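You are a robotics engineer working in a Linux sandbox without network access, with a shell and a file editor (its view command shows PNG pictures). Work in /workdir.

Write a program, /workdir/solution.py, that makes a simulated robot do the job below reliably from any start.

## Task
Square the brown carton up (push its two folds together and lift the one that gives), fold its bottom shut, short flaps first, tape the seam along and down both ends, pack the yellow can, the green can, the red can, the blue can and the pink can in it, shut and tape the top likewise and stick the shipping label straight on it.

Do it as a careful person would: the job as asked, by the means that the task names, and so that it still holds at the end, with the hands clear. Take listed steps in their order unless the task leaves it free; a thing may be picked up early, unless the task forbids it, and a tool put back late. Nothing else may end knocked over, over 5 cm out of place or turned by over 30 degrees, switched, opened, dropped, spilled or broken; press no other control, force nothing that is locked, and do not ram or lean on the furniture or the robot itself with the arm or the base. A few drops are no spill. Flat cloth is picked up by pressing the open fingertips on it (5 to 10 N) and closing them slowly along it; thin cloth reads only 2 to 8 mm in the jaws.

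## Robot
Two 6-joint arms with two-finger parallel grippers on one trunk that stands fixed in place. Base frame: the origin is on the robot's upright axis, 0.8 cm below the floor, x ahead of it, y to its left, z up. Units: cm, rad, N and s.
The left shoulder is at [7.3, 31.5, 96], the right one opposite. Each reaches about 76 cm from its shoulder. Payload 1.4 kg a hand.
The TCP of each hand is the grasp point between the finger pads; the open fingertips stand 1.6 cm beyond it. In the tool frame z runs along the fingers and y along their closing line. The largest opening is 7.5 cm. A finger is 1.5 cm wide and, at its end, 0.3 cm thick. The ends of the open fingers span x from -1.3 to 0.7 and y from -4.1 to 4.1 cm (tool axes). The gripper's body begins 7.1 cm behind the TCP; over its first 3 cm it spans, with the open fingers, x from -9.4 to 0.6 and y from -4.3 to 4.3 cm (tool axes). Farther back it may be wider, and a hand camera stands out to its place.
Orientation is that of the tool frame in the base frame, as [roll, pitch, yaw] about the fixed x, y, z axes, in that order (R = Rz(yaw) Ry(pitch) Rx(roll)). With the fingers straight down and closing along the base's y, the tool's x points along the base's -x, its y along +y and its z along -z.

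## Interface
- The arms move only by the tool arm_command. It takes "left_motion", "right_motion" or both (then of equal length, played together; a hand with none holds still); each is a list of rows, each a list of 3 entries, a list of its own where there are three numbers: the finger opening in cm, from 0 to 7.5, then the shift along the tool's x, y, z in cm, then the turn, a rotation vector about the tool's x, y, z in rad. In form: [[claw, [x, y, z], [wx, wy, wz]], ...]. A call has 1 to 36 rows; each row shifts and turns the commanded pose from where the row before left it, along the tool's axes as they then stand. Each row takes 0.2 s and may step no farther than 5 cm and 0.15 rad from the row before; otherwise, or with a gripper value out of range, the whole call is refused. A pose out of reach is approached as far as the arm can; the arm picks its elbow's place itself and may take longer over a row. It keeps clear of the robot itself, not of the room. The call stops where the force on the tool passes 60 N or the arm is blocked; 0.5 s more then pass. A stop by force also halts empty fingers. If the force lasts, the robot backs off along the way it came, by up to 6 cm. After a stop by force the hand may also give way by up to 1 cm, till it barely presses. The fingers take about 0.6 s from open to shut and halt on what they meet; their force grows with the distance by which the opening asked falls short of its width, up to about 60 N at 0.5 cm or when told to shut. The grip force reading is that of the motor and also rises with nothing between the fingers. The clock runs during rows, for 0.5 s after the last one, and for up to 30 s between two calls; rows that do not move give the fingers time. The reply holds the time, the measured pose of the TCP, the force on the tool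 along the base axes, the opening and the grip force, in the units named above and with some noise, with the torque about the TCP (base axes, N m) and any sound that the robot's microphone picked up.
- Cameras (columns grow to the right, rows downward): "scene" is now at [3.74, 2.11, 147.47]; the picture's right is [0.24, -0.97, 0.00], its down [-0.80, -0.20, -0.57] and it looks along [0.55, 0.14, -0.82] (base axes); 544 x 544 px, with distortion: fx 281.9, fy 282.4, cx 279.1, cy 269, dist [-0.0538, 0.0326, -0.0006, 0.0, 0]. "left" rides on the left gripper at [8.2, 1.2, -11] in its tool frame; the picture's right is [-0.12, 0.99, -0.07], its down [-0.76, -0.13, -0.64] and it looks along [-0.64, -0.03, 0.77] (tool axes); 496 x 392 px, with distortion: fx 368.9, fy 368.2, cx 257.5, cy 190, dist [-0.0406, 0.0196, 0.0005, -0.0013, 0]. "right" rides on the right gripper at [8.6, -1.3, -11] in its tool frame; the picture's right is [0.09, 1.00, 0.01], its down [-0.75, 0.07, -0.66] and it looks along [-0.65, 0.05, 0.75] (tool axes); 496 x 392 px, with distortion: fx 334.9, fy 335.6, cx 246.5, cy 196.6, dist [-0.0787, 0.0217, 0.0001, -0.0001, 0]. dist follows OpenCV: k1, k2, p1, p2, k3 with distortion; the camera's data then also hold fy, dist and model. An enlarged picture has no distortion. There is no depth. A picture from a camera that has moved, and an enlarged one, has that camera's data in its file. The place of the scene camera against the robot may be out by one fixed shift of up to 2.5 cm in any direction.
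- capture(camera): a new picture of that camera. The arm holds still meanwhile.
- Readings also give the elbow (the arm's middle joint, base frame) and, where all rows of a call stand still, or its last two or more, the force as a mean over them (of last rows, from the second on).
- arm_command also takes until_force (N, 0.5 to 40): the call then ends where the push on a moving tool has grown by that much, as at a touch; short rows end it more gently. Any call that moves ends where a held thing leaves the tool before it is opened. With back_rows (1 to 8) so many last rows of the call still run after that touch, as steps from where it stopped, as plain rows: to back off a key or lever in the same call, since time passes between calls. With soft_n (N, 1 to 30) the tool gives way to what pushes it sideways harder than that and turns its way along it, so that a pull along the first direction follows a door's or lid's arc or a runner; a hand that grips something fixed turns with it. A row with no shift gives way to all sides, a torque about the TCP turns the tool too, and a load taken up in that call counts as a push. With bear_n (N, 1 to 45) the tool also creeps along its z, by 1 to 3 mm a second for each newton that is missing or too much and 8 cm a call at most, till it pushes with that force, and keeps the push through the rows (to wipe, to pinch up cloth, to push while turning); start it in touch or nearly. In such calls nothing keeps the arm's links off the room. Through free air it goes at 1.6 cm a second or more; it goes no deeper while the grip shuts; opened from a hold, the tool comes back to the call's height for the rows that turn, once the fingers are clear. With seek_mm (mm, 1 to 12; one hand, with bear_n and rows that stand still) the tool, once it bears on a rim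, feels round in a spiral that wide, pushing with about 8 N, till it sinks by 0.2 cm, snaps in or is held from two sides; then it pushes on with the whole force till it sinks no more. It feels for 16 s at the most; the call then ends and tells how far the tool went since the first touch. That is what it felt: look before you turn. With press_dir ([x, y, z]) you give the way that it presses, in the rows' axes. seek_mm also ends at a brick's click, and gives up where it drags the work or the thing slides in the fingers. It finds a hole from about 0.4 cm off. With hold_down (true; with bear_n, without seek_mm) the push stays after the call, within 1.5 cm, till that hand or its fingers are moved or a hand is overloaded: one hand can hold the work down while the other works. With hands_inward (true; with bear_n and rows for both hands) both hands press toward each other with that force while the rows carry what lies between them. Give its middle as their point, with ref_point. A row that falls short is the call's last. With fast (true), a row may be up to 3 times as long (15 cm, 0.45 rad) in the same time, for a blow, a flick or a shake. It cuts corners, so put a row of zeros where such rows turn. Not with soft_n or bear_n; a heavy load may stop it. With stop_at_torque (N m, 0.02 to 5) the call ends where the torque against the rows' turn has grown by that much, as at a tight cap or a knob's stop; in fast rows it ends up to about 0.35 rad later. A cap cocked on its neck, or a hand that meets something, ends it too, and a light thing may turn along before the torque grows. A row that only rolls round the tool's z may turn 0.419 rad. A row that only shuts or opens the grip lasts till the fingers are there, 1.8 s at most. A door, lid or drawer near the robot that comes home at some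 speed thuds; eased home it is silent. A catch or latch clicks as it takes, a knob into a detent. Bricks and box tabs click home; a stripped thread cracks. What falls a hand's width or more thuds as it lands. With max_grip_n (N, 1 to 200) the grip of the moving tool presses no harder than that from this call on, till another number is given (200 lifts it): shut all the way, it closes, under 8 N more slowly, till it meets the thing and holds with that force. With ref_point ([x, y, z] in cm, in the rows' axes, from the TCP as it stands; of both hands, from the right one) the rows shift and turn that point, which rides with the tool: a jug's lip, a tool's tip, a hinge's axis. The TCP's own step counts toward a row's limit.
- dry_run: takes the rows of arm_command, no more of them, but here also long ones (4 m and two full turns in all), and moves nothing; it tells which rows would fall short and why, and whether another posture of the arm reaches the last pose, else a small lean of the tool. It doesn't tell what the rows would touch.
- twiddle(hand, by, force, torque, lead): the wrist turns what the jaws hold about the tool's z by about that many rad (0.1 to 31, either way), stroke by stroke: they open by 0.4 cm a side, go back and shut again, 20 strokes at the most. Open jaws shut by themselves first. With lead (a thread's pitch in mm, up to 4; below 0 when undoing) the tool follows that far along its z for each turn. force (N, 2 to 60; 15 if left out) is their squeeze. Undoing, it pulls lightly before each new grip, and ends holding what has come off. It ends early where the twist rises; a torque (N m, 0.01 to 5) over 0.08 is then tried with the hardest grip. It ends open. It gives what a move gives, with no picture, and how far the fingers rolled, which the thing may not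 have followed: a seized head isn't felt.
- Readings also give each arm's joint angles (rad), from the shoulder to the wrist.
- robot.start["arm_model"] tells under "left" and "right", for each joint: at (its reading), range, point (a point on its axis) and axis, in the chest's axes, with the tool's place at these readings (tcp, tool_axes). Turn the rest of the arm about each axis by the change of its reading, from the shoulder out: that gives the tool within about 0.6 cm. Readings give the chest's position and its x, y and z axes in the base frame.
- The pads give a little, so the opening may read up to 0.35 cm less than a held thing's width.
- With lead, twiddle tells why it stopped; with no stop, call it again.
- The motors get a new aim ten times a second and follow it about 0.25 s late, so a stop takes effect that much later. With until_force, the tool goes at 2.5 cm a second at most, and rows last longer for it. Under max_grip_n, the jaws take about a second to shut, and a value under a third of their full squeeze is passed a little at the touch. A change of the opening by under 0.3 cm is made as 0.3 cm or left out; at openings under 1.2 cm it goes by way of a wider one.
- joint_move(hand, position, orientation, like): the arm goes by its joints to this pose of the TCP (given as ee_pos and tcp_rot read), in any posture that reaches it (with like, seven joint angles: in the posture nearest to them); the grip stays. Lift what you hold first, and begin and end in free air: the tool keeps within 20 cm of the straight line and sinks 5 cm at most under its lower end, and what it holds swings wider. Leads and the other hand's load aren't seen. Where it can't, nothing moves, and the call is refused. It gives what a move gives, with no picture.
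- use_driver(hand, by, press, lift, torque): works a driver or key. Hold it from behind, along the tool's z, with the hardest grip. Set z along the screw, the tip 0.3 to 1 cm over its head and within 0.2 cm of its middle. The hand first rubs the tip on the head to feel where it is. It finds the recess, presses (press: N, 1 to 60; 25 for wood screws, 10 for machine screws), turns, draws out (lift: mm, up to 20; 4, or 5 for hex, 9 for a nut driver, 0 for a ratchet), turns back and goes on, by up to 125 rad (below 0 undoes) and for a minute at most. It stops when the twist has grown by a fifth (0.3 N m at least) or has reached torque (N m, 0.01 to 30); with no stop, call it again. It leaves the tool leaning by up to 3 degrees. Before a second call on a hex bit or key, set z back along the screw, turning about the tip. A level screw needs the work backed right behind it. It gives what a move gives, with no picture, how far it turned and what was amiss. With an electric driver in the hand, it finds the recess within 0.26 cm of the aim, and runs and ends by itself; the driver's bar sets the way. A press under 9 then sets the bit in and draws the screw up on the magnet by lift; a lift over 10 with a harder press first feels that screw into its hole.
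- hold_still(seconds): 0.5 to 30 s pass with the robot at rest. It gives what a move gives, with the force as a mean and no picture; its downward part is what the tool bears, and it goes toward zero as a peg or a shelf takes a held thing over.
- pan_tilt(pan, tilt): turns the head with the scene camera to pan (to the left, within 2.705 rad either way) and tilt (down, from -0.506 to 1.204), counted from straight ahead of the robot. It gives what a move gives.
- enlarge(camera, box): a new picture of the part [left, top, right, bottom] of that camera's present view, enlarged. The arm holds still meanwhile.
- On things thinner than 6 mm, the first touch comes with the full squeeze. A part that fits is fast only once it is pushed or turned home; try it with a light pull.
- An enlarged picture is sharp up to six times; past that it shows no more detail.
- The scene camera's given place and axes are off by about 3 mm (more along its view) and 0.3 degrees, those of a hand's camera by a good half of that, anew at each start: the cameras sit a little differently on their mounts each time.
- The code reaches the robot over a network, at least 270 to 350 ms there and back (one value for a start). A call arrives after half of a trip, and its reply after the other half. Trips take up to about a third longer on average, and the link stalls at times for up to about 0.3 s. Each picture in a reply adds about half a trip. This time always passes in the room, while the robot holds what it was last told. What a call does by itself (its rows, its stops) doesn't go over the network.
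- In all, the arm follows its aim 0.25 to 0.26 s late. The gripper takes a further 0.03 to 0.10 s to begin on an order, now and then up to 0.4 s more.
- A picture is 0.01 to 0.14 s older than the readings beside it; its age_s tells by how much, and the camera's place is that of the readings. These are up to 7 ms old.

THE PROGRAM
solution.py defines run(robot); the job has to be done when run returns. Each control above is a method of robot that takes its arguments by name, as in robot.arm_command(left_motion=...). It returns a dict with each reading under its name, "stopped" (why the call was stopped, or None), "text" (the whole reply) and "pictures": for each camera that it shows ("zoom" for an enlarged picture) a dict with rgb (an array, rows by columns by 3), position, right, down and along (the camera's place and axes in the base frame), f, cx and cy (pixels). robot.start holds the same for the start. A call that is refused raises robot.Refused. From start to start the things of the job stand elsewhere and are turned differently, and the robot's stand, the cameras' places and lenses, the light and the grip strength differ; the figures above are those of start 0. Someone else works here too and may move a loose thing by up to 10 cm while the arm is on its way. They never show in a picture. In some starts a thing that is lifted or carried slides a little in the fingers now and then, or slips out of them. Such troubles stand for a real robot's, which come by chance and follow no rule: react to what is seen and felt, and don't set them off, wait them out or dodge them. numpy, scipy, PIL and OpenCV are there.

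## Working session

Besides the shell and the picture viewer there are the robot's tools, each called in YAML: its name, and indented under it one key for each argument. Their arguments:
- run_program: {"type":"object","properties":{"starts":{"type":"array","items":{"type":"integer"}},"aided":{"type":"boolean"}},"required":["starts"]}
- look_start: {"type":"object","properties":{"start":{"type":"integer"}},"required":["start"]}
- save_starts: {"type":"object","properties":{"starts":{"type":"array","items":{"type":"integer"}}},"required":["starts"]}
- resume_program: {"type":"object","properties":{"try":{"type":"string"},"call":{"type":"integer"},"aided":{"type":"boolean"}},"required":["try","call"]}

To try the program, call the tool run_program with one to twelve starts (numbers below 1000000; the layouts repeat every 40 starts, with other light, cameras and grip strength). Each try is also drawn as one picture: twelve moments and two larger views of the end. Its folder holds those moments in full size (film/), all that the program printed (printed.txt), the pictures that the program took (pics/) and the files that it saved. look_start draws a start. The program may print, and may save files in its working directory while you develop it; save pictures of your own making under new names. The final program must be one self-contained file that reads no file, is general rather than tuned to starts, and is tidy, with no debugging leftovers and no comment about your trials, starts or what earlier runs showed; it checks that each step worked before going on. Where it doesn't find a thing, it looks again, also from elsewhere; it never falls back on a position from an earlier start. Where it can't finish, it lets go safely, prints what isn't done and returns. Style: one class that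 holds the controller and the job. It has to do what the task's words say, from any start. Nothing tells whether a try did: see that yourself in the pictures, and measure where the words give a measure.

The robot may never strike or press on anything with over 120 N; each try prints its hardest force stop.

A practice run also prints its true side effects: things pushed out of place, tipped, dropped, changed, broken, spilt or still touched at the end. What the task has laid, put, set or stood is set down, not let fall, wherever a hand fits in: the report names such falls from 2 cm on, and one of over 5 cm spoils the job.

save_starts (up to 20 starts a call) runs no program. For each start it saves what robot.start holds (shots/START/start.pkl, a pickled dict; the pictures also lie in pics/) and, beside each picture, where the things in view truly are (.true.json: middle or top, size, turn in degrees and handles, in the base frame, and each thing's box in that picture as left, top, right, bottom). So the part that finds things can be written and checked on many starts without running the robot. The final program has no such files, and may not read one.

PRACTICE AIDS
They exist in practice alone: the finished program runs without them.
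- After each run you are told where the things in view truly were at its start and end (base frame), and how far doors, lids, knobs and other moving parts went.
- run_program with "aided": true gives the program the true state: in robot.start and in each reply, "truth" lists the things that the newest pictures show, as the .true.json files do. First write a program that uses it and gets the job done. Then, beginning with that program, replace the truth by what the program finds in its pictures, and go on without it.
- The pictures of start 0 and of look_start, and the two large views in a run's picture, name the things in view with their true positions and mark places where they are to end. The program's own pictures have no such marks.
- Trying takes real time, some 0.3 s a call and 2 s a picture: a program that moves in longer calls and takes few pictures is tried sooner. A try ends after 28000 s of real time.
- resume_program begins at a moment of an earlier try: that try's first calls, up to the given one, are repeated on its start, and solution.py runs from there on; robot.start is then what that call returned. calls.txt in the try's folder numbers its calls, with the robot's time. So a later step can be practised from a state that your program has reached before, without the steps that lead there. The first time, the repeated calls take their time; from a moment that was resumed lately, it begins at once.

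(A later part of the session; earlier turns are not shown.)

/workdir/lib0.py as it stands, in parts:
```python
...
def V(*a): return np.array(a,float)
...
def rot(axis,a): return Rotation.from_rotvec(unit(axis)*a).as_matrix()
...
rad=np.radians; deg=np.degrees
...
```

View /tmp/a.png

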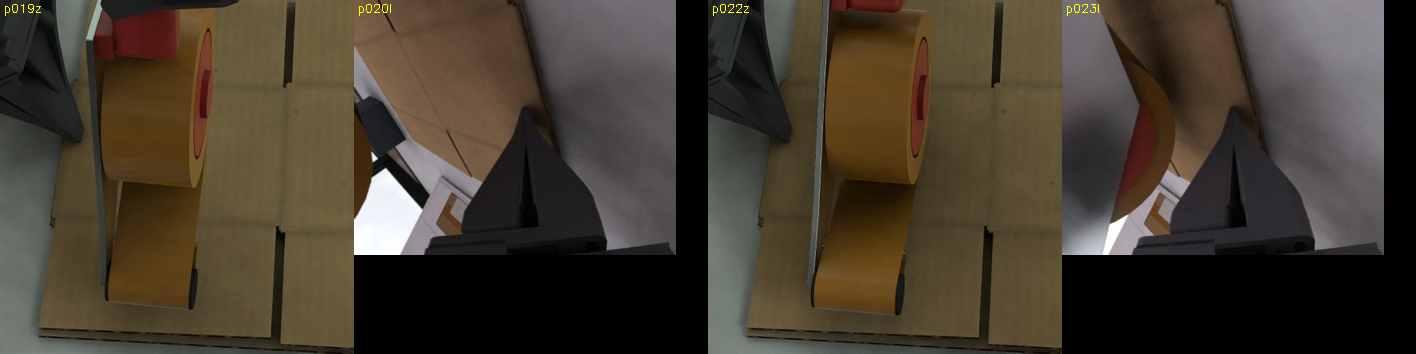

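```bash
cd /workdir; ls; cat lib0.py; ls exp tools; ls -d */ | head -50
```

```text
exp
lib0.py
pics
runs
shots
solution.py
start0
tools
import numpy as np, cv2, pickle, base64, json
from scipy.spatial.transform import Rotation
np.set_printoptions(precision=2,suppress=True,linewidth=170)
SIDE={'left':-1.0,'right':1.0}
HANDS=('left','right')
LO=np.array([-2.583,-1.536,0.035,-1.536,0.035,-2.059]); HI=np.array([3.019,2.059,3.054,1.536,3.107,2.059])
X,Y,Z=np.eye(3); KP=np.array([80,80,80,10,10,10.])
def V(*a): return np.array(a,float)
def unit(v):
    v=np.asarray(v,float); return v/np.linalg.norm(v)
def rot(axis,a): return Rotation.from_rotvec(unit(axis)*a).as_matrix()
def rvec(R): return Rotation.from_matrix(R).as_rotvec()
def rmat(v): return Rotation.from_rotvec(v).as_matrix()
rad=np.radians; deg=np.degrees
def frame(z,x=None,y=None):
    z=unit(z)
    if x is not None:
        x=unit(x-z*(z@x)); return np.c_[x,np.cross(z,x),z]
    y=unit(y-z*(z@y)); return np.c_[np.cross(y,z),y,z]
def fk(h,q,links=False):
    s=SIDE[h]; R=rot(Z,s*q[0]); p0=V(6,-30*s,96)+R@V(2,0,0)
    R=R@rot(Y,q[1]); p1=p0+R@V(0,0,26.4)
    R=R@rot(Y,q[2]); p2=p1+R@V(-6,0,24.5)
    R=R@rot(Y,q[3]); p3=p2+R@V(0,0,7.4)
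    R=R@rot(X,s*(q[4]-np.pi/2))@rot(Z,s*q[5]); p=p3+R@V(4.4,0,16.63)
    if links: return p,R,[p0,p1,p2,p3]
    return p,R
def ik(h,p,R):
    """joint angles and margin (rad) to the nearest limit; negative when out of reach"""
    s=SIDE[h]; w=p-R@V(4.4,0,16.63)-V(6,-30*s,96)
    a=np.arctan2(w[1],w[0]); ca,sa=np.cos(a),np.sin(a)
    M=np.array([[ca,sa,0],[-sa,ca,0],[0,0,1]])@R
    b=np.arcsin(np.clip(-M[1,2],-1,1)); pitch=np.arctan2(M[0,2],M[2,2]); roll=np.arctan2(M[1,0],M[1,1])
    if pitch<-0.5: pitch+=2*np.pi
    r=np.hypot(w[0],w[1])-2-7.4*np.sin(pitch); z=w[2]-7.4*np.cos(pitch)
    l1,l2=26.4,25.224; d=np.hypot(r,z); c=(d*d-l1*l1-l2*l2)/(2*l1*l2)
    e=np.arccos(np.clip(c,-1,1)); q1=np.arctan2(r,z)-np.arctan2(l2*np.sin(e),l1+l2*np.cos(e)); q2=e+0.2402
    q=V(s*a,q1,q2,pitch-q1-q2,np.pi/2+s*b,s*roll)
    return q,min((q-LO).min(),(HI-q).min(),(l1+l2-d)/10)
def jac(h,q,point=None):
    s=SIDE[h]; p,R,L=fk(h,q,True); point=p if point is None else point; A=rot(Z,s*q[0]); y=A@Y
    ax=[s*Z,y,y,y,s*(A@rot(Y,q[1]+q[2]+q[3])@X),s*R[:,2]]; o=[V(6,-30*s,96),L[0],L[1],L[2],L[3],L[3]]
    return np.array([np.r_[np.cross(a,point-b)/100,a] for a,b in zip(ax,o)]).T
def project(c,P):
    d=np.asarray(P,float)-c['position']; w=d@c['along']; x=d@c['right']/w; y=d@c['down']/w
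    k1,k2,p1,p2,k3=c.get('dist',[0]*5); r2=x*x+y*y; g=1+r2*(k1+r2*(k2+r2*k3))
    return np.stack([c['cx']+c['f']*(x*g+2*p1*x*y+p2*(r2+2*x*x)),c['cy']+c.get('fy',c['f'])*(y*g+p1*(r2+2*y*y)+2*p2*x*y)],-1)
def rays(c,uv):
    uv=np.asarray(uv,float); K=np.array([[c['f'],0,c['cx']],[0,c.get('fy',c['f']),c['cy']],[0,0,1]])
    n=cv2.undistortPoints(uv.reshape(-1,1,2),K,np.array(c.get('dist',[0]*5),float)).reshape(uv.shape)
    return n[...,:1]*np.array(c['right'])+n[...,1:]*np.array(c['down'])+np.array(c['along'])
def on_plane(c,uv,z):
    d=rays(c,uv); return np.array(c['position'])+d*((z-c['position'][2])/d[...,2:])
def rectify(c,o,ex,ey,w,h,res):
    j,i=np.meshgrid(np.arange(int(w*res)),np.arange(int(h*res)))
    uv=project(c,o+j[...,None]/res*ex+i[...,None]/res*ey).astype(np.float32)
    return cv2.remap(c['rgb'],uv[...,0],uv[...,1],cv2.INTER_LINEAR)
class Base:
    def __init__(s,robot,state=None):
        s.robot=robot; s.r=dict(robot.start); s.n=0
        s.cmd={}; s.q={}; s.lead={}; s.aim={h:(0,0,7.5) for h in HANDS}; s.load={h:(0,0*Z) for h in HANDS}; s.point={h:1.6*Z for h in HANDS}
        if not state:
            for h in HANDS: s.sync(h)
        s.scene=None
        if 'scene' in s.r.get('pictures',{}): s.scene={k:v for k,v in s.r['pictures']['scene'].items() if k!='rgb'}
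        if state: s.__dict__.update(state)
    def log(s,*a):
        with open('log.txt','a') as f: print(f'[{s.n}]',*a,file=f)
    def save(s,tag=''):
        pickle.dump({k:v for k,v in s.__dict__.items() if k not in('robot','r')}|{'r':{k:v for k,v in s.r.items() if k!='pictures'}},open(f'state_{s.n}.pkl','wb')); s.log('CHECKPOINT',tag)
    def call(s,name,**kw):
        s.n+=1
        r=getattr(s.robot,name)(**kw); s.r.update(r)
        if r.get('stopped'): s.log('STOP',r['stopped'])
        for l in r['text'].split('\n'):
            if l and not l.startswith(('t:','left_','right_','chest','head','left joints','right joints','stopped','taken')) and 'times; it has' not in l: s.log('TEXT',l)
        if r.get('truth') and r.get('pictures'): json.dump(r['truth'],open(f'truth_{s.n:03d}.json','w'))
        for k,c in r.get('pictures',{}).items():
            cv2.imwrite(f'p{s.n:03d}{k[0]}.jpg',c['rgb'][...,::-1],[1,95]); pickle.dump(({a:b for a,b in c.items() if a!='rgb'},{h:s.pose(h) for h in HANDS}),open(f'p{s.n:03d}{k[0]}.pkl','wb'))
        return r
    def pose(s,h): return V(*s.r[h+'_ee_pos']),Rotation.from_euler('xyz',s.r[h+'_tcp_rot']).as_matrix()
    def joints(s,h): return np.delete(s.r[h+'_joint angles'],2)
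    def force(s,h): return V(*s.r[h+'_ft_force'])
    def show(s,tag='',hands=HANDS):
        for h in hands:
            p,R=s.pose(h); c,C=s.aim[h][:2]
            s.log(tag,h[0],'p',p.round(1),'err',p-c,'rot',deg(rvec(R@C.T)).round(1),'F',s.force(h).round(0),'op',s.r[h+'_opening'],round(s.r[h+'_gripper_force']))
    def lead_pose(s,h,p,R,F):
        q,m=ik(h,p,R)
        if m<0: s.log('UNREACHABLE',h,p,q,m)
        q=np.clip(q,LO,HI); w=p-R@V(4.4,0,16.63)
        lag=V(4.5,0.39*np.hypot(w[0]-6,w[1]+30*SIDE[h]),10,8,7,7)/1000
        s.lead[h]=np.clip(s.lead[h]+2*(q-s.q[h]),-lag,lag); s.q[h]=q
        wt,com=s.load[h]; J=jac(h,q)
        wrench=np.r_[F+wt*Z,(np.cross(R@s.point[h],F)+np.cross(R@com,wt*Z))/100]
        return fk(h,np.clip(q+s.lead[h]+J.T@wrench/KP,np.maximum(LO+0.02,V(-9,-9,0.3,-9,-9,-9)),HI-0.02))
    def play(s,paths,**kw):
        """paths: hand -> list of (p,R,claw,F)"""
        n=max(len(v) for v in paths.values())
        paths={h:v+[v[-1]]*(n-len(v)) for h,v in paths.items()}; rows={h:[] for h in paths}
        for i in range(n):
            nxt={h:s.lead_pose(h,v[i][0],v[i][1],v[i][3]) for h,v in paths.items()}
            k=int(max(max(np.linalg.norm(p-s.cmd[h][0])/4.9,np.linalg.norm(rvec(s.cmd[h][1].T@R))/0.148) for h,(p,R) in nxt.items()))+1
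            for h,(p,R) in nxt.items():
                p0,R0=s.cmd[h]; w=rvec(R0.T@R)/k
                for j in range(k): rows[h].append([float(paths[h][i][2]),((R0@rmat(w*j)).T@(p-p0)/k).tolist(),w.tolist()])
                s.cmd[h]=(p,R); s.aim[h]=paths[h][i]
        n=len(rows[h]); parts=-(-n//36); size=-(-n//parts)
        for i in range(0,n,size):
            r=s.call('arm_command',**{h+'_motion':v[i:i+size] for h,v in rows.items()},**kw)
            if r['stopped']:
                for h in paths: s.sync(h)
                return r
        return r
    def sync(s,h,pose=None):
        p,R=pose or s.pose(h); s.cmd[h]=(p,R); s.aim[h]=(p,R,s.aim[h][2],0*Z); s.q[h]=ik(h,p,R)[0]; s.lead[h]=np.zeros(6)
    def fill(s,cur,t):
        t=tuple(t)+(None,)*(4-len(t))
        return (cur[0] if t[0] is None else np.asarray(t[0],float),cur[1] if t[1] is None else t[1],cur[2] if t[2] is None else t[2],0*Z if t[3] is None else t[3])
    def go(s,left=None,right=None,v=3.0,w=0.12,hold=0,**kw):
        """each: list of (p,R[,claw[,F]]) waypoints or one"""
        W={h:(t if isinstance(t,list) else [t]) for h,t in (('left',left),('right',right)) if t is not None}
        m=max(len(t) for t in W.values()); cur={h:s.aim[h] for h in W}; paths={h:[] for h in W}
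        for k in range(m):
            nxt={h:s.fill(cur[h],t[min(k,len(t)-1)]) for h,t in W.items()}
            n=max(1,*[int(np.ceil(max(np.linalg.norm(nxt[h][0]-cur[h][0])/v,np.linalg.norm(rvec(cur[h][1].T@nxt[h][1]))/w,np.linalg.norm(nxt[h][3]-cur[h][3])/3)-1e-6)) for h in W])
            for h in W:
                a,b=cur[h],nxt[h]; o=rvec(a[1].T@b[1])
                paths[h]+=[(a[0]+(b[0]-a[0])*t,a[1]@rmat(o*t),b[2],a[3]+(b[3]-a[3])*t) for t in np.arange(1,n+1)/n]
            cur=nxt
        for h in W: paths[h]+=[paths[h][-1]]*hold
        return s.play(paths,**kw)
    def goj(s,left=None,right=None,v=4.0,w=0.12,**kw):
        T={h:s.fill(s.aim[h],t) for h,t in (('left',left),('right',right)) if t is not None}
        Q={h:(s.q[h],ik(h,t[0],t[1])[0]) for h,t in T.items()}; n=2
        while True:
            paths={h:[fk(h,a+(b-a)*t) for t in np.arange(n+1)/n] for h,(a,b) in Q.items()}
            if all(np.linalg.norm(b[0]-a[0])<v and np.linalg.norm(rvec(a[1].T@b[1]))<w for P in paths.values() for a,b in zip(P,P[1:])): break
            n+=2
        return s.play({h:[(p,R,T[h][2],0*Z) for p,R in P[1:]] for h,P in paths.items()},**kw)
    def jm(s,h,p,R):
        r=s.call('joint_move',hand=h,position=[float(a) for a in p],orientation=Rotation.from_matrix(R).as_euler('xyz').tolist())
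        s.sync(h,None if r['stopped'] else (np.asarray(p,float),R))
        return r
    def view_pose(s,h,target,d,dist,off=0.25):
        """tool pose whose camera sees target along d from dist, a little above the picture's middle"""
        cp=V(8.4,0,-11); ca=rot(Y,off)@V(-0.645,0,0.76); best=None; d=unit(d)
        for a in np.arange(0,6.28,0.1):
            R=rot(d,a)@frame(d,x=V(0.3,0.9,0.1))@frame(ca,y=Y).T; p=target-d*dist-R@cp; m=ik(h,p,R)[1]
            low=min((p+R@v)[2] for v in (V(0,0,2),V(-9,5,-7),V(-9,-5,-7),cp))
            m=min(m,(low-target[2]-2)/10)
            if best is None or m>best[0]: best=(m,p,R)
        s.log('view margin',best[0]); return best[1:]
    def cap(s,cam='scene'):
        c=s.call('capture',camera=cam)['pictures'][cam]
        if cam=='scene': s.scene={k:v for k,v in c.items() if k!='rgb'}
        return c
    def zoom(s,P,half):
        u=project(s.scene,P); r=half*s.scene['f']/((np.asarray(P)-s.scene['position'])@s.scene['along'])
        u=np.clip(u,r,544-r)
        return s.call('enlarge',camera='scene',box=[int(u[0]-r),int(u[1]-r),int(u[0]+r),int(u[1]+r)])['pictures']['zoom']
    def snap(s,tag='',P=None,half=26):
        c=s.cap() if P is None else s.zoom(P,half); T=s.truth()
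        b=T.get('brown carton'); i=T.get('brown carton inside')
        s.log(tag,{''.join(w[:2] for w in k.split()[2:4]):t['now'] for k,t in T.items() if abs(t.get('now',0))>0.9},b and (b['centre'],b['yaw'],b['tilt']),i and i['top'])
        return c
    def truth(s): return {t['name']:t for t in s.r.get('truth',[])}
DOWN=np.diag([-1.,1,-1])
exp:
e01.py
e02.py
e03.py
e04.py
e05.py
e06.py
e07.py
e08.py
e09.py

tools:
last.sh
mk.py
mont.py
off.py
exp/
pics/
runs/
shots/
start0/
tools/
```

```bash
cd /workdir; cat tools/mk.py tools/last.sh tools/mont.py tools/off.py; for f in exp/e04.py exp/e06.py exp/e07.py exp/e08.py exp/e09.py; do echo "#### $f"; cat $f; done
```

```text
#!/usr/bin/env python3
# mk.py exp/file.py [runs/xxx call]  -> solution.py  (experiment on top of lib0.py)
import sys,base64,glob,re
src=open(sys.argv[1]).read()
src=re.sub(r'^#include (\S+)$',lambda m:open('/workdir/'+m.group(1)).read(),src,flags=re.M)
st='STATE=None\n'
if len(sys.argv)>2:
    d=glob.glob('/workdir/runs/'+sys.argv[2]+'*')[0]
    st='STATE=pickle.loads(base64.b64decode(%r))\n'%base64.b64encode(open(f'{d}/state_{sys.argv[3]}.pkl','rb').read()).decode(); print(d)
code=open('/workdir/lib0.py').read()+st+src
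compile(code,'s','exec'); open('/workdir/solution.py','w').write(code)
#!/bin/bash
ls -d /workdir/runs/* | sort -t/ -k4 -n | tail -1
#!/usr/bin/env python3
# usage: mont.py out cols scale files...
import sys,cv2,numpy as np,os
out=sys.argv[1]; cols=int(sys.argv[2]); sc=float(sys.argv[3]); fs=sys.argv[4:]
os.path.exists(out) and os.remove(out)
ims=[cv2.imread(f) for f in fs]
ims=[cv2.resize(i,None,fx=sc,fy=sc,interpolation=cv2.INTER_AREA if sc<1 else cv2.INTER_CUBIC) for i in ims]
h=max(i.shape[0] for i in ims); w=max(i.shape[1] for i in ims)
rows=(len(ims)+cols-1)//cols
M=np.zeros((rows*h,cols*w,3),np.uint8)
for k,(i,f) in enumerate(zip(ims,fs)):
    r,c=divmod(k,cols); M[r*h:r*h+i.shape[0],c*w:c*w+i.shape[1]]=i
    cv2.putText(M,os.path.basename(f)[:-4],(c*w+3,r*h+12),cv2.FONT_HERSHEY_SIMPLEX,0.4,(0,255,255),1)
cv2.imwrite(out,M)
import sys,glob,os; sys.path.insert(0,'/workdir')
from lib0 import *
def rundir(n=None):
    return sorted(glob.glob('/workdir/runs/*'),key=lambda d:int(os.path.basename(d).split('_')[0]))[-1] if n is None else glob.glob('/workdir/runs/%03d_*'%int(n))[0]
def loadpng(f):
    c={k:(np.array(v) if isinstance(v,list) else v) for k,v in json.load(open(f[:-4]+'.json')).items()}; c['rgb']=cv2.imread(f)[...,::-1].copy(); return c
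def loadp(run,n):
    f=glob.glob(rundir(run)+'/p%03d?.jpg'%n)[0]; c,poses=pickle.load(open(f[:-4]+'.pkl','rb')); c['rgb']=cv2.imread(f)[...,::-1].copy(); c['poses']=poses; return c
def grid(im,x0,y0,res,step=2,sy=1):
    im=im[...,::-1].copy(); h,w=im.shape[:2]; ov=im.copy()
    for x in range(int(np.ceil(x0/step))*step,int(x0+w/res)+1,step):
        u=int((x-x0)*res); cv2.line(ov,(u,0),(u,h),(255,255,0),1); [cv2.putText(a,str(x),(u+2,10),0,0.35,(0,255,255),1) for a in (im,ov)]
    for y in range(int(np.ceil(y0/step))*step,int(y0+h/res)+1,step):
        u=int((y-y0)*res); cv2.line(ov,(0,u),(w,u),(255,255,0),1); [cv2.putText(a,str(y*sy),(0,u-2),0,0.35,(0,255,255),1) for a in (im,ov)]
    return cv2.addWeighted(im,0.75,ov,0.25,0)
#### exp/e04.py
def run(robot):
    s=Base(robot,STATE); T=s.truth()
    b=T['brown carton']; ex=rot(Z,rad(b['yaw']))@X; ey=np.cross(Z,ex); C=V(*b['centre'][:2],b['foot_top_z'][0]); s.C,s.ex,s.ey=C,ex,ey
    a=rad(45); zr=-ex*np.cos(a)-Z*np.sin(a); zl=ex*np.cos(a)-Z*np.sin(a)
    Rr=frame(zr,x=-ey); Rl=frame(zl,x=-ey)
    dl=dr=0
    r=lambda x,z,f=0:(C+x*ex+(z+dr)*Z-1.6*zr,Rr,0,-f*ex); l=lambda x,z,f=0,d=0:(C+x*ex+(z+dl)*Z-1.6*zl,Rl,0,f*ex-d*Z)
    s.goj(left=l(-13,12),right=r(28,12)); s.show('free'); s.go(left=l(-12.5,-0.3),right=r(27.5,-0.3),v=1.5); s.show('down'); M=C+6*ex+6*Z
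    dl=s.pose('left')[0][2]-l(0,0)[0][2]; dr=s.pose('right')[0][2]-r(0,0)[0][2]; s.dl,s.dr=dl,dr
    s.go(left=[l(-12.5,0.1),l(-10.6,0.1)],right=[r(27.5,0.5),r(25.7,0.5)],v=0.5); s.show('push'); s.save()
    s.snap('l',C-10.5*ex,4); s.snap('r',C+25.5*ex,4)
    for f in (4,8,12,16,20,25):
        s.go(left=l(-10.6,0,f,3),right=r(25.7,0.5,f),v=0.5); s.show('push%d'%f); s.snap('push',M)
        if s.truth()['brown carton left wall']['now']>5: break
    s.snap('l',C-10.5*ex,4); s.snap('r',C+25.5*ex,4)
    s.save()
#### exp/e06.py
def run(robot):
    s=Base(robot,STATE); C,ex,ey,dl,dr=s.C,s.ex,s.ey,s.dl,s.dr; M=C+6*ex+6*Z
    a=rad(45); zr=-ex*np.cos(a)-Z*np.sin(a); zl=ex*np.cos(a)-Z*np.sin(a)
    Rr=frame(zr,x=-ey); Rl=frame(zl,x=-ey)
    r=lambda x,z,f=0:(C+x*ex+(z+dr)*Z-1.6*zr,Rr,0,-f*ex); l=lambda x,z,f=0,d=0:(C+x*ex+(z+dl)*Z-1.6*zl,Rl,0,f*ex-d*Z)
    arc=lambda R,t,f=0:r(10.2+R*np.cos(rad(t)),R*np.sin(rad(t)),f)
    for t,f in ((4,22),(7,14),(12,8),(20,6)):
        s.go(left=l(-10.6,0,f,3),right=arc(15,t,f),v=0.5); s.show('lift',['right']); s.snap('lift%d'%t,M)
    s.save()
    for top in (60,90,120,140):
        s.go(right=[arc(15,t,5) for t in range(30,top+1,10)],v=1.2); s.show('a%d'%top,['right']); s.snap('held',M)
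        s.go(right=[arc(15,t,4) for t in range(top,19,-10)],v=1.2); s.snap('free',M)
    s.call('hold_still',seconds=10); s.snap('10 s later',M)
#### exp/e07.py
def run(robot):
    s=Base(robot,STATE); C,ex,ey,dl,dr=s.C,s.ex,s.ey,s.dl,s.dr; M=C+6*ex+6*Z
    a=rad(45); zr=-ex*np.cos(a)-Z*np.sin(a); zl=ex*np.cos(a)-Z*np.sin(a)
    Rr=frame(zr,x=-ey); Rl=frame(zl,x=-ey)
    r=lambda x,z,f=0:(C+x*ex+(z+dr)*Z-1.6*zr,Rr,0,-f*ex); l=lambda x,z,f=0,d=0:(C+x*ex+(z+dl)*Z-1.6*zl,Rl,0,f*ex-d*Z)
    arc=lambda R,t,f=0:r(10.2+R*np.cos(rad(t)),R*np.sin(rad(t)),f)
    now=20
    for top in (80,95,110,125):
        s.go(right=[arc(15 if t<50 and top==80 else 12.5,t,4) for t in np.linspace(now,top,8)],v=1.2); s.show('a%d'%top,['right']); s.snap('held',M)
        s.go(right=[arc(12.5,t,0) for t in np.linspace(top,30,8)],v=2); s.snap('free',M); now=30
        s.call('hold_still',seconds=3); s.snap('later',M); s.save()
#### exp/e08.py
ROLLER=V(14.15,-5.05,0)
def gunpose(roller,psi,phi,grip,Rg):
    """tool pose for roller place, azimuth of -gun z, angle of up in gun frame"""
    gz=-V(np.cos(psi),np.sin(psi),0); G=frame(gz,x=Z)@rot(Z,-phi)
    return roller+G@(grip-ROLLER),G@Rg
def run(robot):
    s=Base(robot,STATE); R=('right',); T=s.truth()
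    g=T['red tape gun']; G=rot(Z,rad(g['yaw'])); c=V(*g['centre']); z0=g['foot_top_z'][0]
    grip=V(-6.5,-1.6,-0.7); Rg=frame(V(0.5,0,-0.87),x=X)
    s.goj(left=(V(48,6,z0+12),frame(V(0.5,-0.5,-1),x=Y-X),0),right=(c+G@grip+12*Z,G@Rg,5))
    s.go(left=(V(48,6,z0+2.3),None,0,-12*Z),right=(c+G@grip,G@Rg),v=2); s.go(right=(None,None,0)); s.show('grip'); s.save()
    s.load['right']=(5,Rg.T@(V(2,-0.5,0)-grip))
    s.go(right=(c+G@grip+15*Z,None),v=1.5); s.show('lift',R)
    psi=rad(50); d=V(-np.sin(psi),np.cos(psi),0); A=V(48,-20,z0+2.3)
    P=lambda x,z,phi,F=0*Z:gunpose(A+x*d+z*Z,psi,rad(phi),grip,Rg)+(0,F)
    s.goj(right=P(0,6,150),v=2.5,w=0.1); s.show('above',R); s.cap(); s.log(s.truth().get('red tape gun'))
    s.go(right=P(0,0,150,-6*Z),v=1); s.show('press',R); s.zoom(A+5*d+4*Z,15); s.save()
    for x in (4,8,12):
        s.go(right=P(x,0,150,-6*Z),v=0.7); s.show('pull',R)
    s.snap('',A+5*d+4*Z,15)
    for x,z in ((13,3),(15,5)):
        s.go(right=P(x,z,150),v=0.7); s.show('air',R)
    s.snap('',A+5*d+4*Z,15); s.save()
    for phi in (190,215,235):
        s.go(right=P(15,5,phi),v=1); s.show('turn',R); s.snap('',A+5*d+4*Z,15)
    s.go(right=P(19,9,235),v=1); s.show('turn',R); s.snap('',A+5*d+4*Z,15)
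#### exp/e09.py
ROLLER=V(14.15,-5.05,0)
def gunpose(roller,psi,phi,grip,Rg):
    """tool pose for roller place, azimuth of -gun z, angle of up in gun frame"""
    gz=-V(np.cos(psi),np.sin(psi),0); G=frame(gz,x=Z)@rot(Z,-phi)
    return roller+G@(grip-ROLLER),G@Rg
def run(robot):
    s=Base(robot,STATE); R=('right',); z0=73.4
    grip=V(-6.5,-1.6,-0.7); Rg=frame(V(0.5,0,-0.87),x=X); s.point['right']=Rg.T@(ROLLER-grip)
    C=V(45.1,-0.7,z0); ex=rot(Z,rad(-97))@X; ey=np.cross(Z,ex)
    s.go(left=(s.aim['left'][0]+5*Z,None),right=(s.aim['right'][0]+6*Z,None))
    Rl=frame(ex-Z,x=-ey); s.goj(left=(C-9.5*ex+5*Z-1.6*Rl[:,2],Rl)); s.go(left=[(C-9.5*ex+1.3*Z-1.6*Rl[:,2],Rl),(None,None,0,-10*Z)],v=1)
    psi=rad(83); d=V(-np.sin(psi),np.cos(psi),0); A=C-3*ex+2.2*Z
    def P(x,z,phi,F=0*Z,t=0):
        c=A+x*d+z*Z; p,R=gunpose(c,psi,rad(phi),grip,Rg); Q=rot(d,rad(t)); return c+Q@(p-c),Q@R,0,F
    s.goj(right=P(0,5,150),v=2.5)
    phi,f=150,8
    s.go(right=P(0,0.3,phi,-f*Z),v=1,hold=3); s.show('press',R); s.save()
    for x in (1.5,3,4.5,9): s.go(right=P(x,0.3,phi,-f*Z),v=0.5); s.show('pull',R)
    s.go(right=[P(10,3,phi),P(11,3,190)],v=1); s.show('air',R); s.snap('',A+5*d+2*Z,11); s.cap('left')
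    s.go(right=[P(11,3,220)],v=1); s.show('air',R); s.snap('',A+5*d+2*Z,11); s.cap('left')
```

```bash
cd /workdir; ls runs; ls shots/18/pics; python3 -c "
import json
for t in json.load(open('shots/18/pics/000_scene.true.json')) if isinstance(json.load(open('shots/18/pics/000_scene.true.json')),list) else [json.load(open('shots/18/pics/000_scene.true.json'))]: print(json.dumps(t)[:3800])
"; cat runs/010*/log.txt | head -60
```

```text
002_start5
004_start5
005_start5
006_start14
007_start18
008_start18
009_start18
010_start18
011_start18
012_start18
013_start18
014_start18
015_start18
000_left.json
000_left.png
000_left.true.json
000_right.json
000_right.png
000_right.true.json
000_scene.json
000_scene.png
000_scene.true.json
{"time_s": 0.0, "things": [{"name": "brown carton", "centre": [42.5, 0.7, 73.6], "size": [21.0, 11.1, 0.4], "yaw": -96.0, "tilt": 0, "foot_top_z": [73.4, 73.8]}, {"name": "yellow can", "centre": [58.5, 15.8, 77.7], "size": [5.4, 5.4, 8.5], "yaw": 12.0, "tilt": 0, "foot_top_z": [73.4, 81.9], "box": [198, 259, 215, 282]}, {"name": "brown carton inside", "top": [37.6, 1.2, 81.3], "size": [19.8, 13.8], "yaw": -96.0}, {"name": "green can", "centre": [29.7, 30.5, 77.7], "size": [5.4, 5.4, 8.5], "yaw": 168.0, "tilt": 0, "foot_top_z": [73.4, 81.9], "box": [140, 332, 164, 356]}, {"name": "red can", "centre": [50.8, 28.5, 77.7], "size": [5.4, 5.4, 8.5], "yaw": -164.0, "tilt": 0, "foot_top_z": [73.4, 81.9], "box": [161, 277, 180, 299]}, {"name": "blue can", "centre": [43.2, 36.8, 77.7], "size": [5.4, 5.4, 8.5], "yaw": 90.0, "tilt": 0, "foot_top_z": [73.4, 81.9], "box": [131, 296, 154, 318]}, {"name": "pink can", "centre": [58.2, 24.2, 77.7], "size": [5.4, 5.4, 8.5], "yaw": -165.0, "tilt": 0, "foot_top_z": [73.4, 81.9], "box": [176, 260, 194, 282]}, {"name":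 "shipping label", "centre": [49.8, -45.8, 80.9], "size": [7.6, 11.4, 0.0], "yaw": -96.0, "tilt": 0, "foot_top_z": [80.9, 81.0], "box": [361, 267, 389, 294]}, {"name": "red tape gun", "centre": [33.6, -42.0, 76.3], "size": [30.7, 12.5, 5.8], "yaw": -100.0, "tilt": 0, "foot_top_z": [73.4, 79.2], "handles": [[33.5, -32.5, 76.3]], "box": [327, 308, 429, 353]}, {"name": "label feeder", "centre": [52.3, -46.0, 77.2], "size": [12.0, 11.8, 7.5], "yaw": -96.0, "tilt": 0, "foot_top_z": [73.4, 80.9], "box": [348, 261, 390, 296]}, {"name": "brown carton right bottom flap", "centre": [31.7, -16.3, 73.9], "handles": [[29.0, -13.6, 73.8]], "moves": "turns", "axis": [0.1, 0.99, -0.03], "pivot": [35.5, -16.6, 73.9], "now": -0.0, "shut_open": [90.0, 0.0]}, {"name": "brown carton right wall", "centre": [40.7, -17.2, 73.9], "moves": "turns", "axis": [-0.99, 0.1, 0.0], "pivot": [41.4, -9.7, 73.8], "now": 2.0, "shut_open": [90.0, 0.0]}, {"name": "brown carton back bottom flap", "centre": [31.6, -13.2, 74.5], "handles": [[28.3, -16.3, 74.5]], "moves": "turns", "axis": [-0.1, -0.99, 0.0], "pivot": [35.4, -13.6, 74.5], "now": 0.0, "shut_open": [90.0, 0.0], "box": [258, 325, 321, 351]}, {"name": "brown carton back wall", "centre": [41.0, -14.2, 74.5], "moves": "turns", "axis": [-0.99, 0.1, 0.0], "pivot": [39.9, -24.6, 74.3], "now": 178.0, "shut_open": [90.0, 0.0], "box": [258, 297, 320, 329]}, {"name": "brown carton right top flap", "centre": [49.6, -18.1, 73.9], "handles": [[52.6, -18.4, 73.9]], "moves": "turns", "axis": [-0.1, -0.99, 0.03], "pivot": [45.8, -17.7, 73.9], "now": -0.0, "shut_open": [90.0, 0.0]}, {"name": "brown carton back top flap", "centre": [50.3, -15.2, 74.5], "handles": [[53.3, -15.5, 74.5]], "moves": "turns", "axis": [0.1, 0.99, 0.0], "pivot": [46.5, -14.8, 74.5], "now": 0.0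, "shut_open": [90.0, 0.0], "box": [261, 281, 316, 300]}]}
[1] free l p [44.1 14.7 86.3] err [ 0.09 -0.03 -0.19] rot [ 0.4 -0.2  0.1] F [-7.  1.  2.] op 0.0 38
[1] free r p [ 39.4 -28.2  86.5] err [-0.09  0.11 -0.07] rot [-0.2  0.4  0.2] F [-5.  2.  1.] op 0.0 38
[2] down l p [43.7 14.4 75.3] err [-0.22  0.14  1.11] rot [-0.1  1.   0.5] F [-7.  3.  8.] op 0.0 39
[2] down r p [ 39.  -27.8  74.6] err [-0.47 -0.01  0.39] rot [ 0.4  1.1 -0.2] F [-7.  1.  6.] op 0.0 38
[3] push l p [43.9 12.7 75.6] err [0.17 0.31 0.12] rot [-0.  -0.2  0.3] F [ 7.  1. -2.] op 0.0 38
[3] push r p [ 39.4 -25.9  75. ] err [-0.28  0.09 -0.12] rot [-0.2  0.4  0. ] F [ 5. -4. -3.] op 0.0 39
[3] CHECKPOINT 
[4] l {'riwa': 2.0, 'lewa': 2.0, 'bawa': 178.0} ([42.5, 0.8, 73.6], -96.0, 0) [37.6, 1.3, 81.3]
[5] r {'riwa': 2.0, 'lewa': 2.0, 'bawa': 178.0} ([42.5, 0.8, 73.6], -96.0, 0) [37.6, 1.3, 81.3]
[6] push4 l p [43.9 12.5 75.5] err [0.13 0.15 0.16] rot [-0.1 -0.1  0.4] F [4. 6. 3.] op 0.0 39
[6] push4 r p [ 39.5 -25.4  75.3] err [-0.24  0.56  0.17] rot [0.9 0.4 0.1] F [ 2. -4. -3.] op 0.0 39
[7] push {'lewa': 2.0, 'riwa': 2.0, 'bawa': 178.0} ([42.8, 1.1, 73.6], -97.0, 0) [37.9, 1.7, 81.3]
[8] push8 l p [43.8 12.4 75.6] err [0.08 0.07 0.23] rot [-0.2 -0.1  0.4] F [ 5. 10.  3.] op 0.0 38
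[8] push8 r p [ 39.4 -25.3  75.3] err [-0.25  0.7   0.22] rot [1.3 0.4 0. ] F [ 1. -7. -1.] op 0.0 38
[9] push {'lewa': 2.0, 'riwa': 2.0, 'bawa': 178.0} ([42.8, 1.1, 73.6], -97.0, 0) [37.9, 1.8, 81.3]
[10] push12 l p [43.7 12.3 75.6] err [-0.01 -0.07  0.22] rot [-0.4  0.   0.3] F [ 0. 12.  2.] op 0.0 38
[10] push12 r p [ 39.4 -25.2  75.4] err [-0.29  0.79  0.31] rot [1.4 0.4 0.2] F [  3. -14.  -4.] op 0.0 38
[11] push {'lewa': 2.0, 'riwa': 2.0, 'bawa': 178.0} ([42.8, 1.1, 73.6], -97.0, 0) [37.8, 1.7, 81.3]
[12] push16 l p [43.8 12.2 75.6] err [ 0.03 -0.22  0.3 ] rot [-0.5  0.2  0.4] F [ 4. 16.  2.] op 0.0 38
[12] push16 r p [ 39.4 -25.1  75.5] err [-0.31  0.89  0.35] rot [1.7 0.5 0.2] F [  4. -18.  -4.] op 0.0 38
[13] push {'lewa': 2.0, 'riwa': 2.0, 'bawa': 178.0} ([42.8, 1.1, 73.6], -97.0, 0) [37.8, 1.7, 81.3]
[14] push20 l p [43.7 12.  75.6] err [-0.07 -0.35  0.31] rot [-0.7  0.2  0.4] F [ 4. 21.  3.] op 0.0 38
[14] push20 r p [ 39.4 -25.   75.5] err [-0.32  0.96  0.36] rot [1.7 0.5 0.2] F [ -0. -19.  -0.] op 0.0 38
[15] push {'lewa': 2.0, 'riwa': 2.0, 'bawa': 178.0} ([42.7, 1.1, 73.6], -97.0, 0) [37.8, 1.7, 81.3]
[16] push25 l p [43.5 11.9 75.7] err [-0.21 -0.48  0.37] rot [-0.9  0.3  0. ] F [ 1. 24.  1.] op 0.0 38
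[16] push25 r p [ 39.3 -24.8  75.5] err [-0.43  1.16  0.42] rot [2.1 0.9 0.1] F [  0. -24.  -1.] op 0.0 38
[17] push {'lewa': 2.2, 'riwa': 2.2, 'bawa': 177.8} ([42.7, 1.1, 73.6], -97.0, 0) [37.7, 1.8, 81.3]
[18] l {'lewa': 2.2, 'riwa': 2.2, 'bawa': 177.8} ([42.7, 1.1, 73.6], -97.0, 0) [37.7, 1.8, 81.3]
[19] r {'lewa': 2.2, 'riwa': 2.2, 'bawa': 177.8} ([42.7, 1.1, 73.6], -97.0, 0) [37.7, 1.8, 81.3]
[19] CHECKPOINT 
```

View /workdir/start0/pics/000_scene.png

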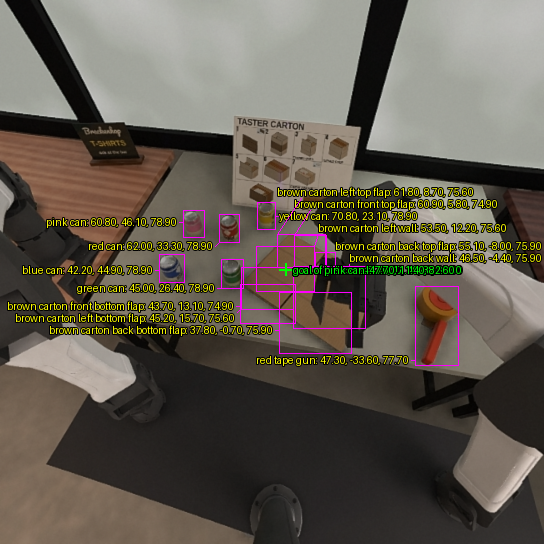

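```bash
cd /workdir; cat > tools/layouts.py <<'E'
import sys; sys.path.insert(0,'tools')
from off import *
res=2.0; W,H=int(130*res),int(85*res); M=np.full((H*8,W*5,3),255,np.uint8)
for k in range(40):
    T={}
    for f in glob.glob(f'shots/{k}/pics/*.true.json'):
        for t in json.load(open(f))['things']: T[t['name']]=t
    r,c=divmod(k,5); im=M[r*H:(r+1)*H,c*W:(c+1)*W]
    P=lambda p:(int((65-p[1])*res),int((85-p[0])*res))
    def box(c,yaw,x0,x1,y0,y1,col):
        G=rot(Z,rad(yaw)); cv2.polylines(im,[np.array([P(V(*c)+G@V(a,b,0)) for a,b in((x0,y0),(x1,y0),(x1,y1),(x0,y1))])],True,col,1)
    cv2.rectangle(im,(0,0),(W-1,H-1),(0,0,0)); cv2.putText(im,str(k),(3,12),0,0.45,(0,0,0))
    for y in(-30,30): cv2.circle(im,P((6,y)),3,(0,0,0),-1); cv2.circle(im,P((6,y)),int(49*res),(220,220,220),1)
    for n,t in T.items():
        if n.endswith(' can'): cv2.circle(im,P(t['centre']),int(2.7*res),(0,150,0),-1)
        if n=='brown carton': box(t['centre'],t['yaw'],-10.5,25.5,-13,13,(0,90,160))
        if n=='red tape gun': box(t['centre'],t['yaw'],-15.3,-2,-2.8,-0.4,(0,0,255)); box(t['centre'],t['yaw'],-2.4,15.3,-6.2,6.2,(0,0,255))
        if n=='label feeder': box(t['centre'],t['yaw'],-6,6,-6,6,(0,0,0))
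    if k==0: print([n for n in T if 'carton' not in n])
cv2.imwrite('/tmp/lay.png',M)
E
python3 tools/layouts.py
```

```text
['yellow can', 'green can', 'red can', 'blue can', 'pink can', 'red tape gun']
```

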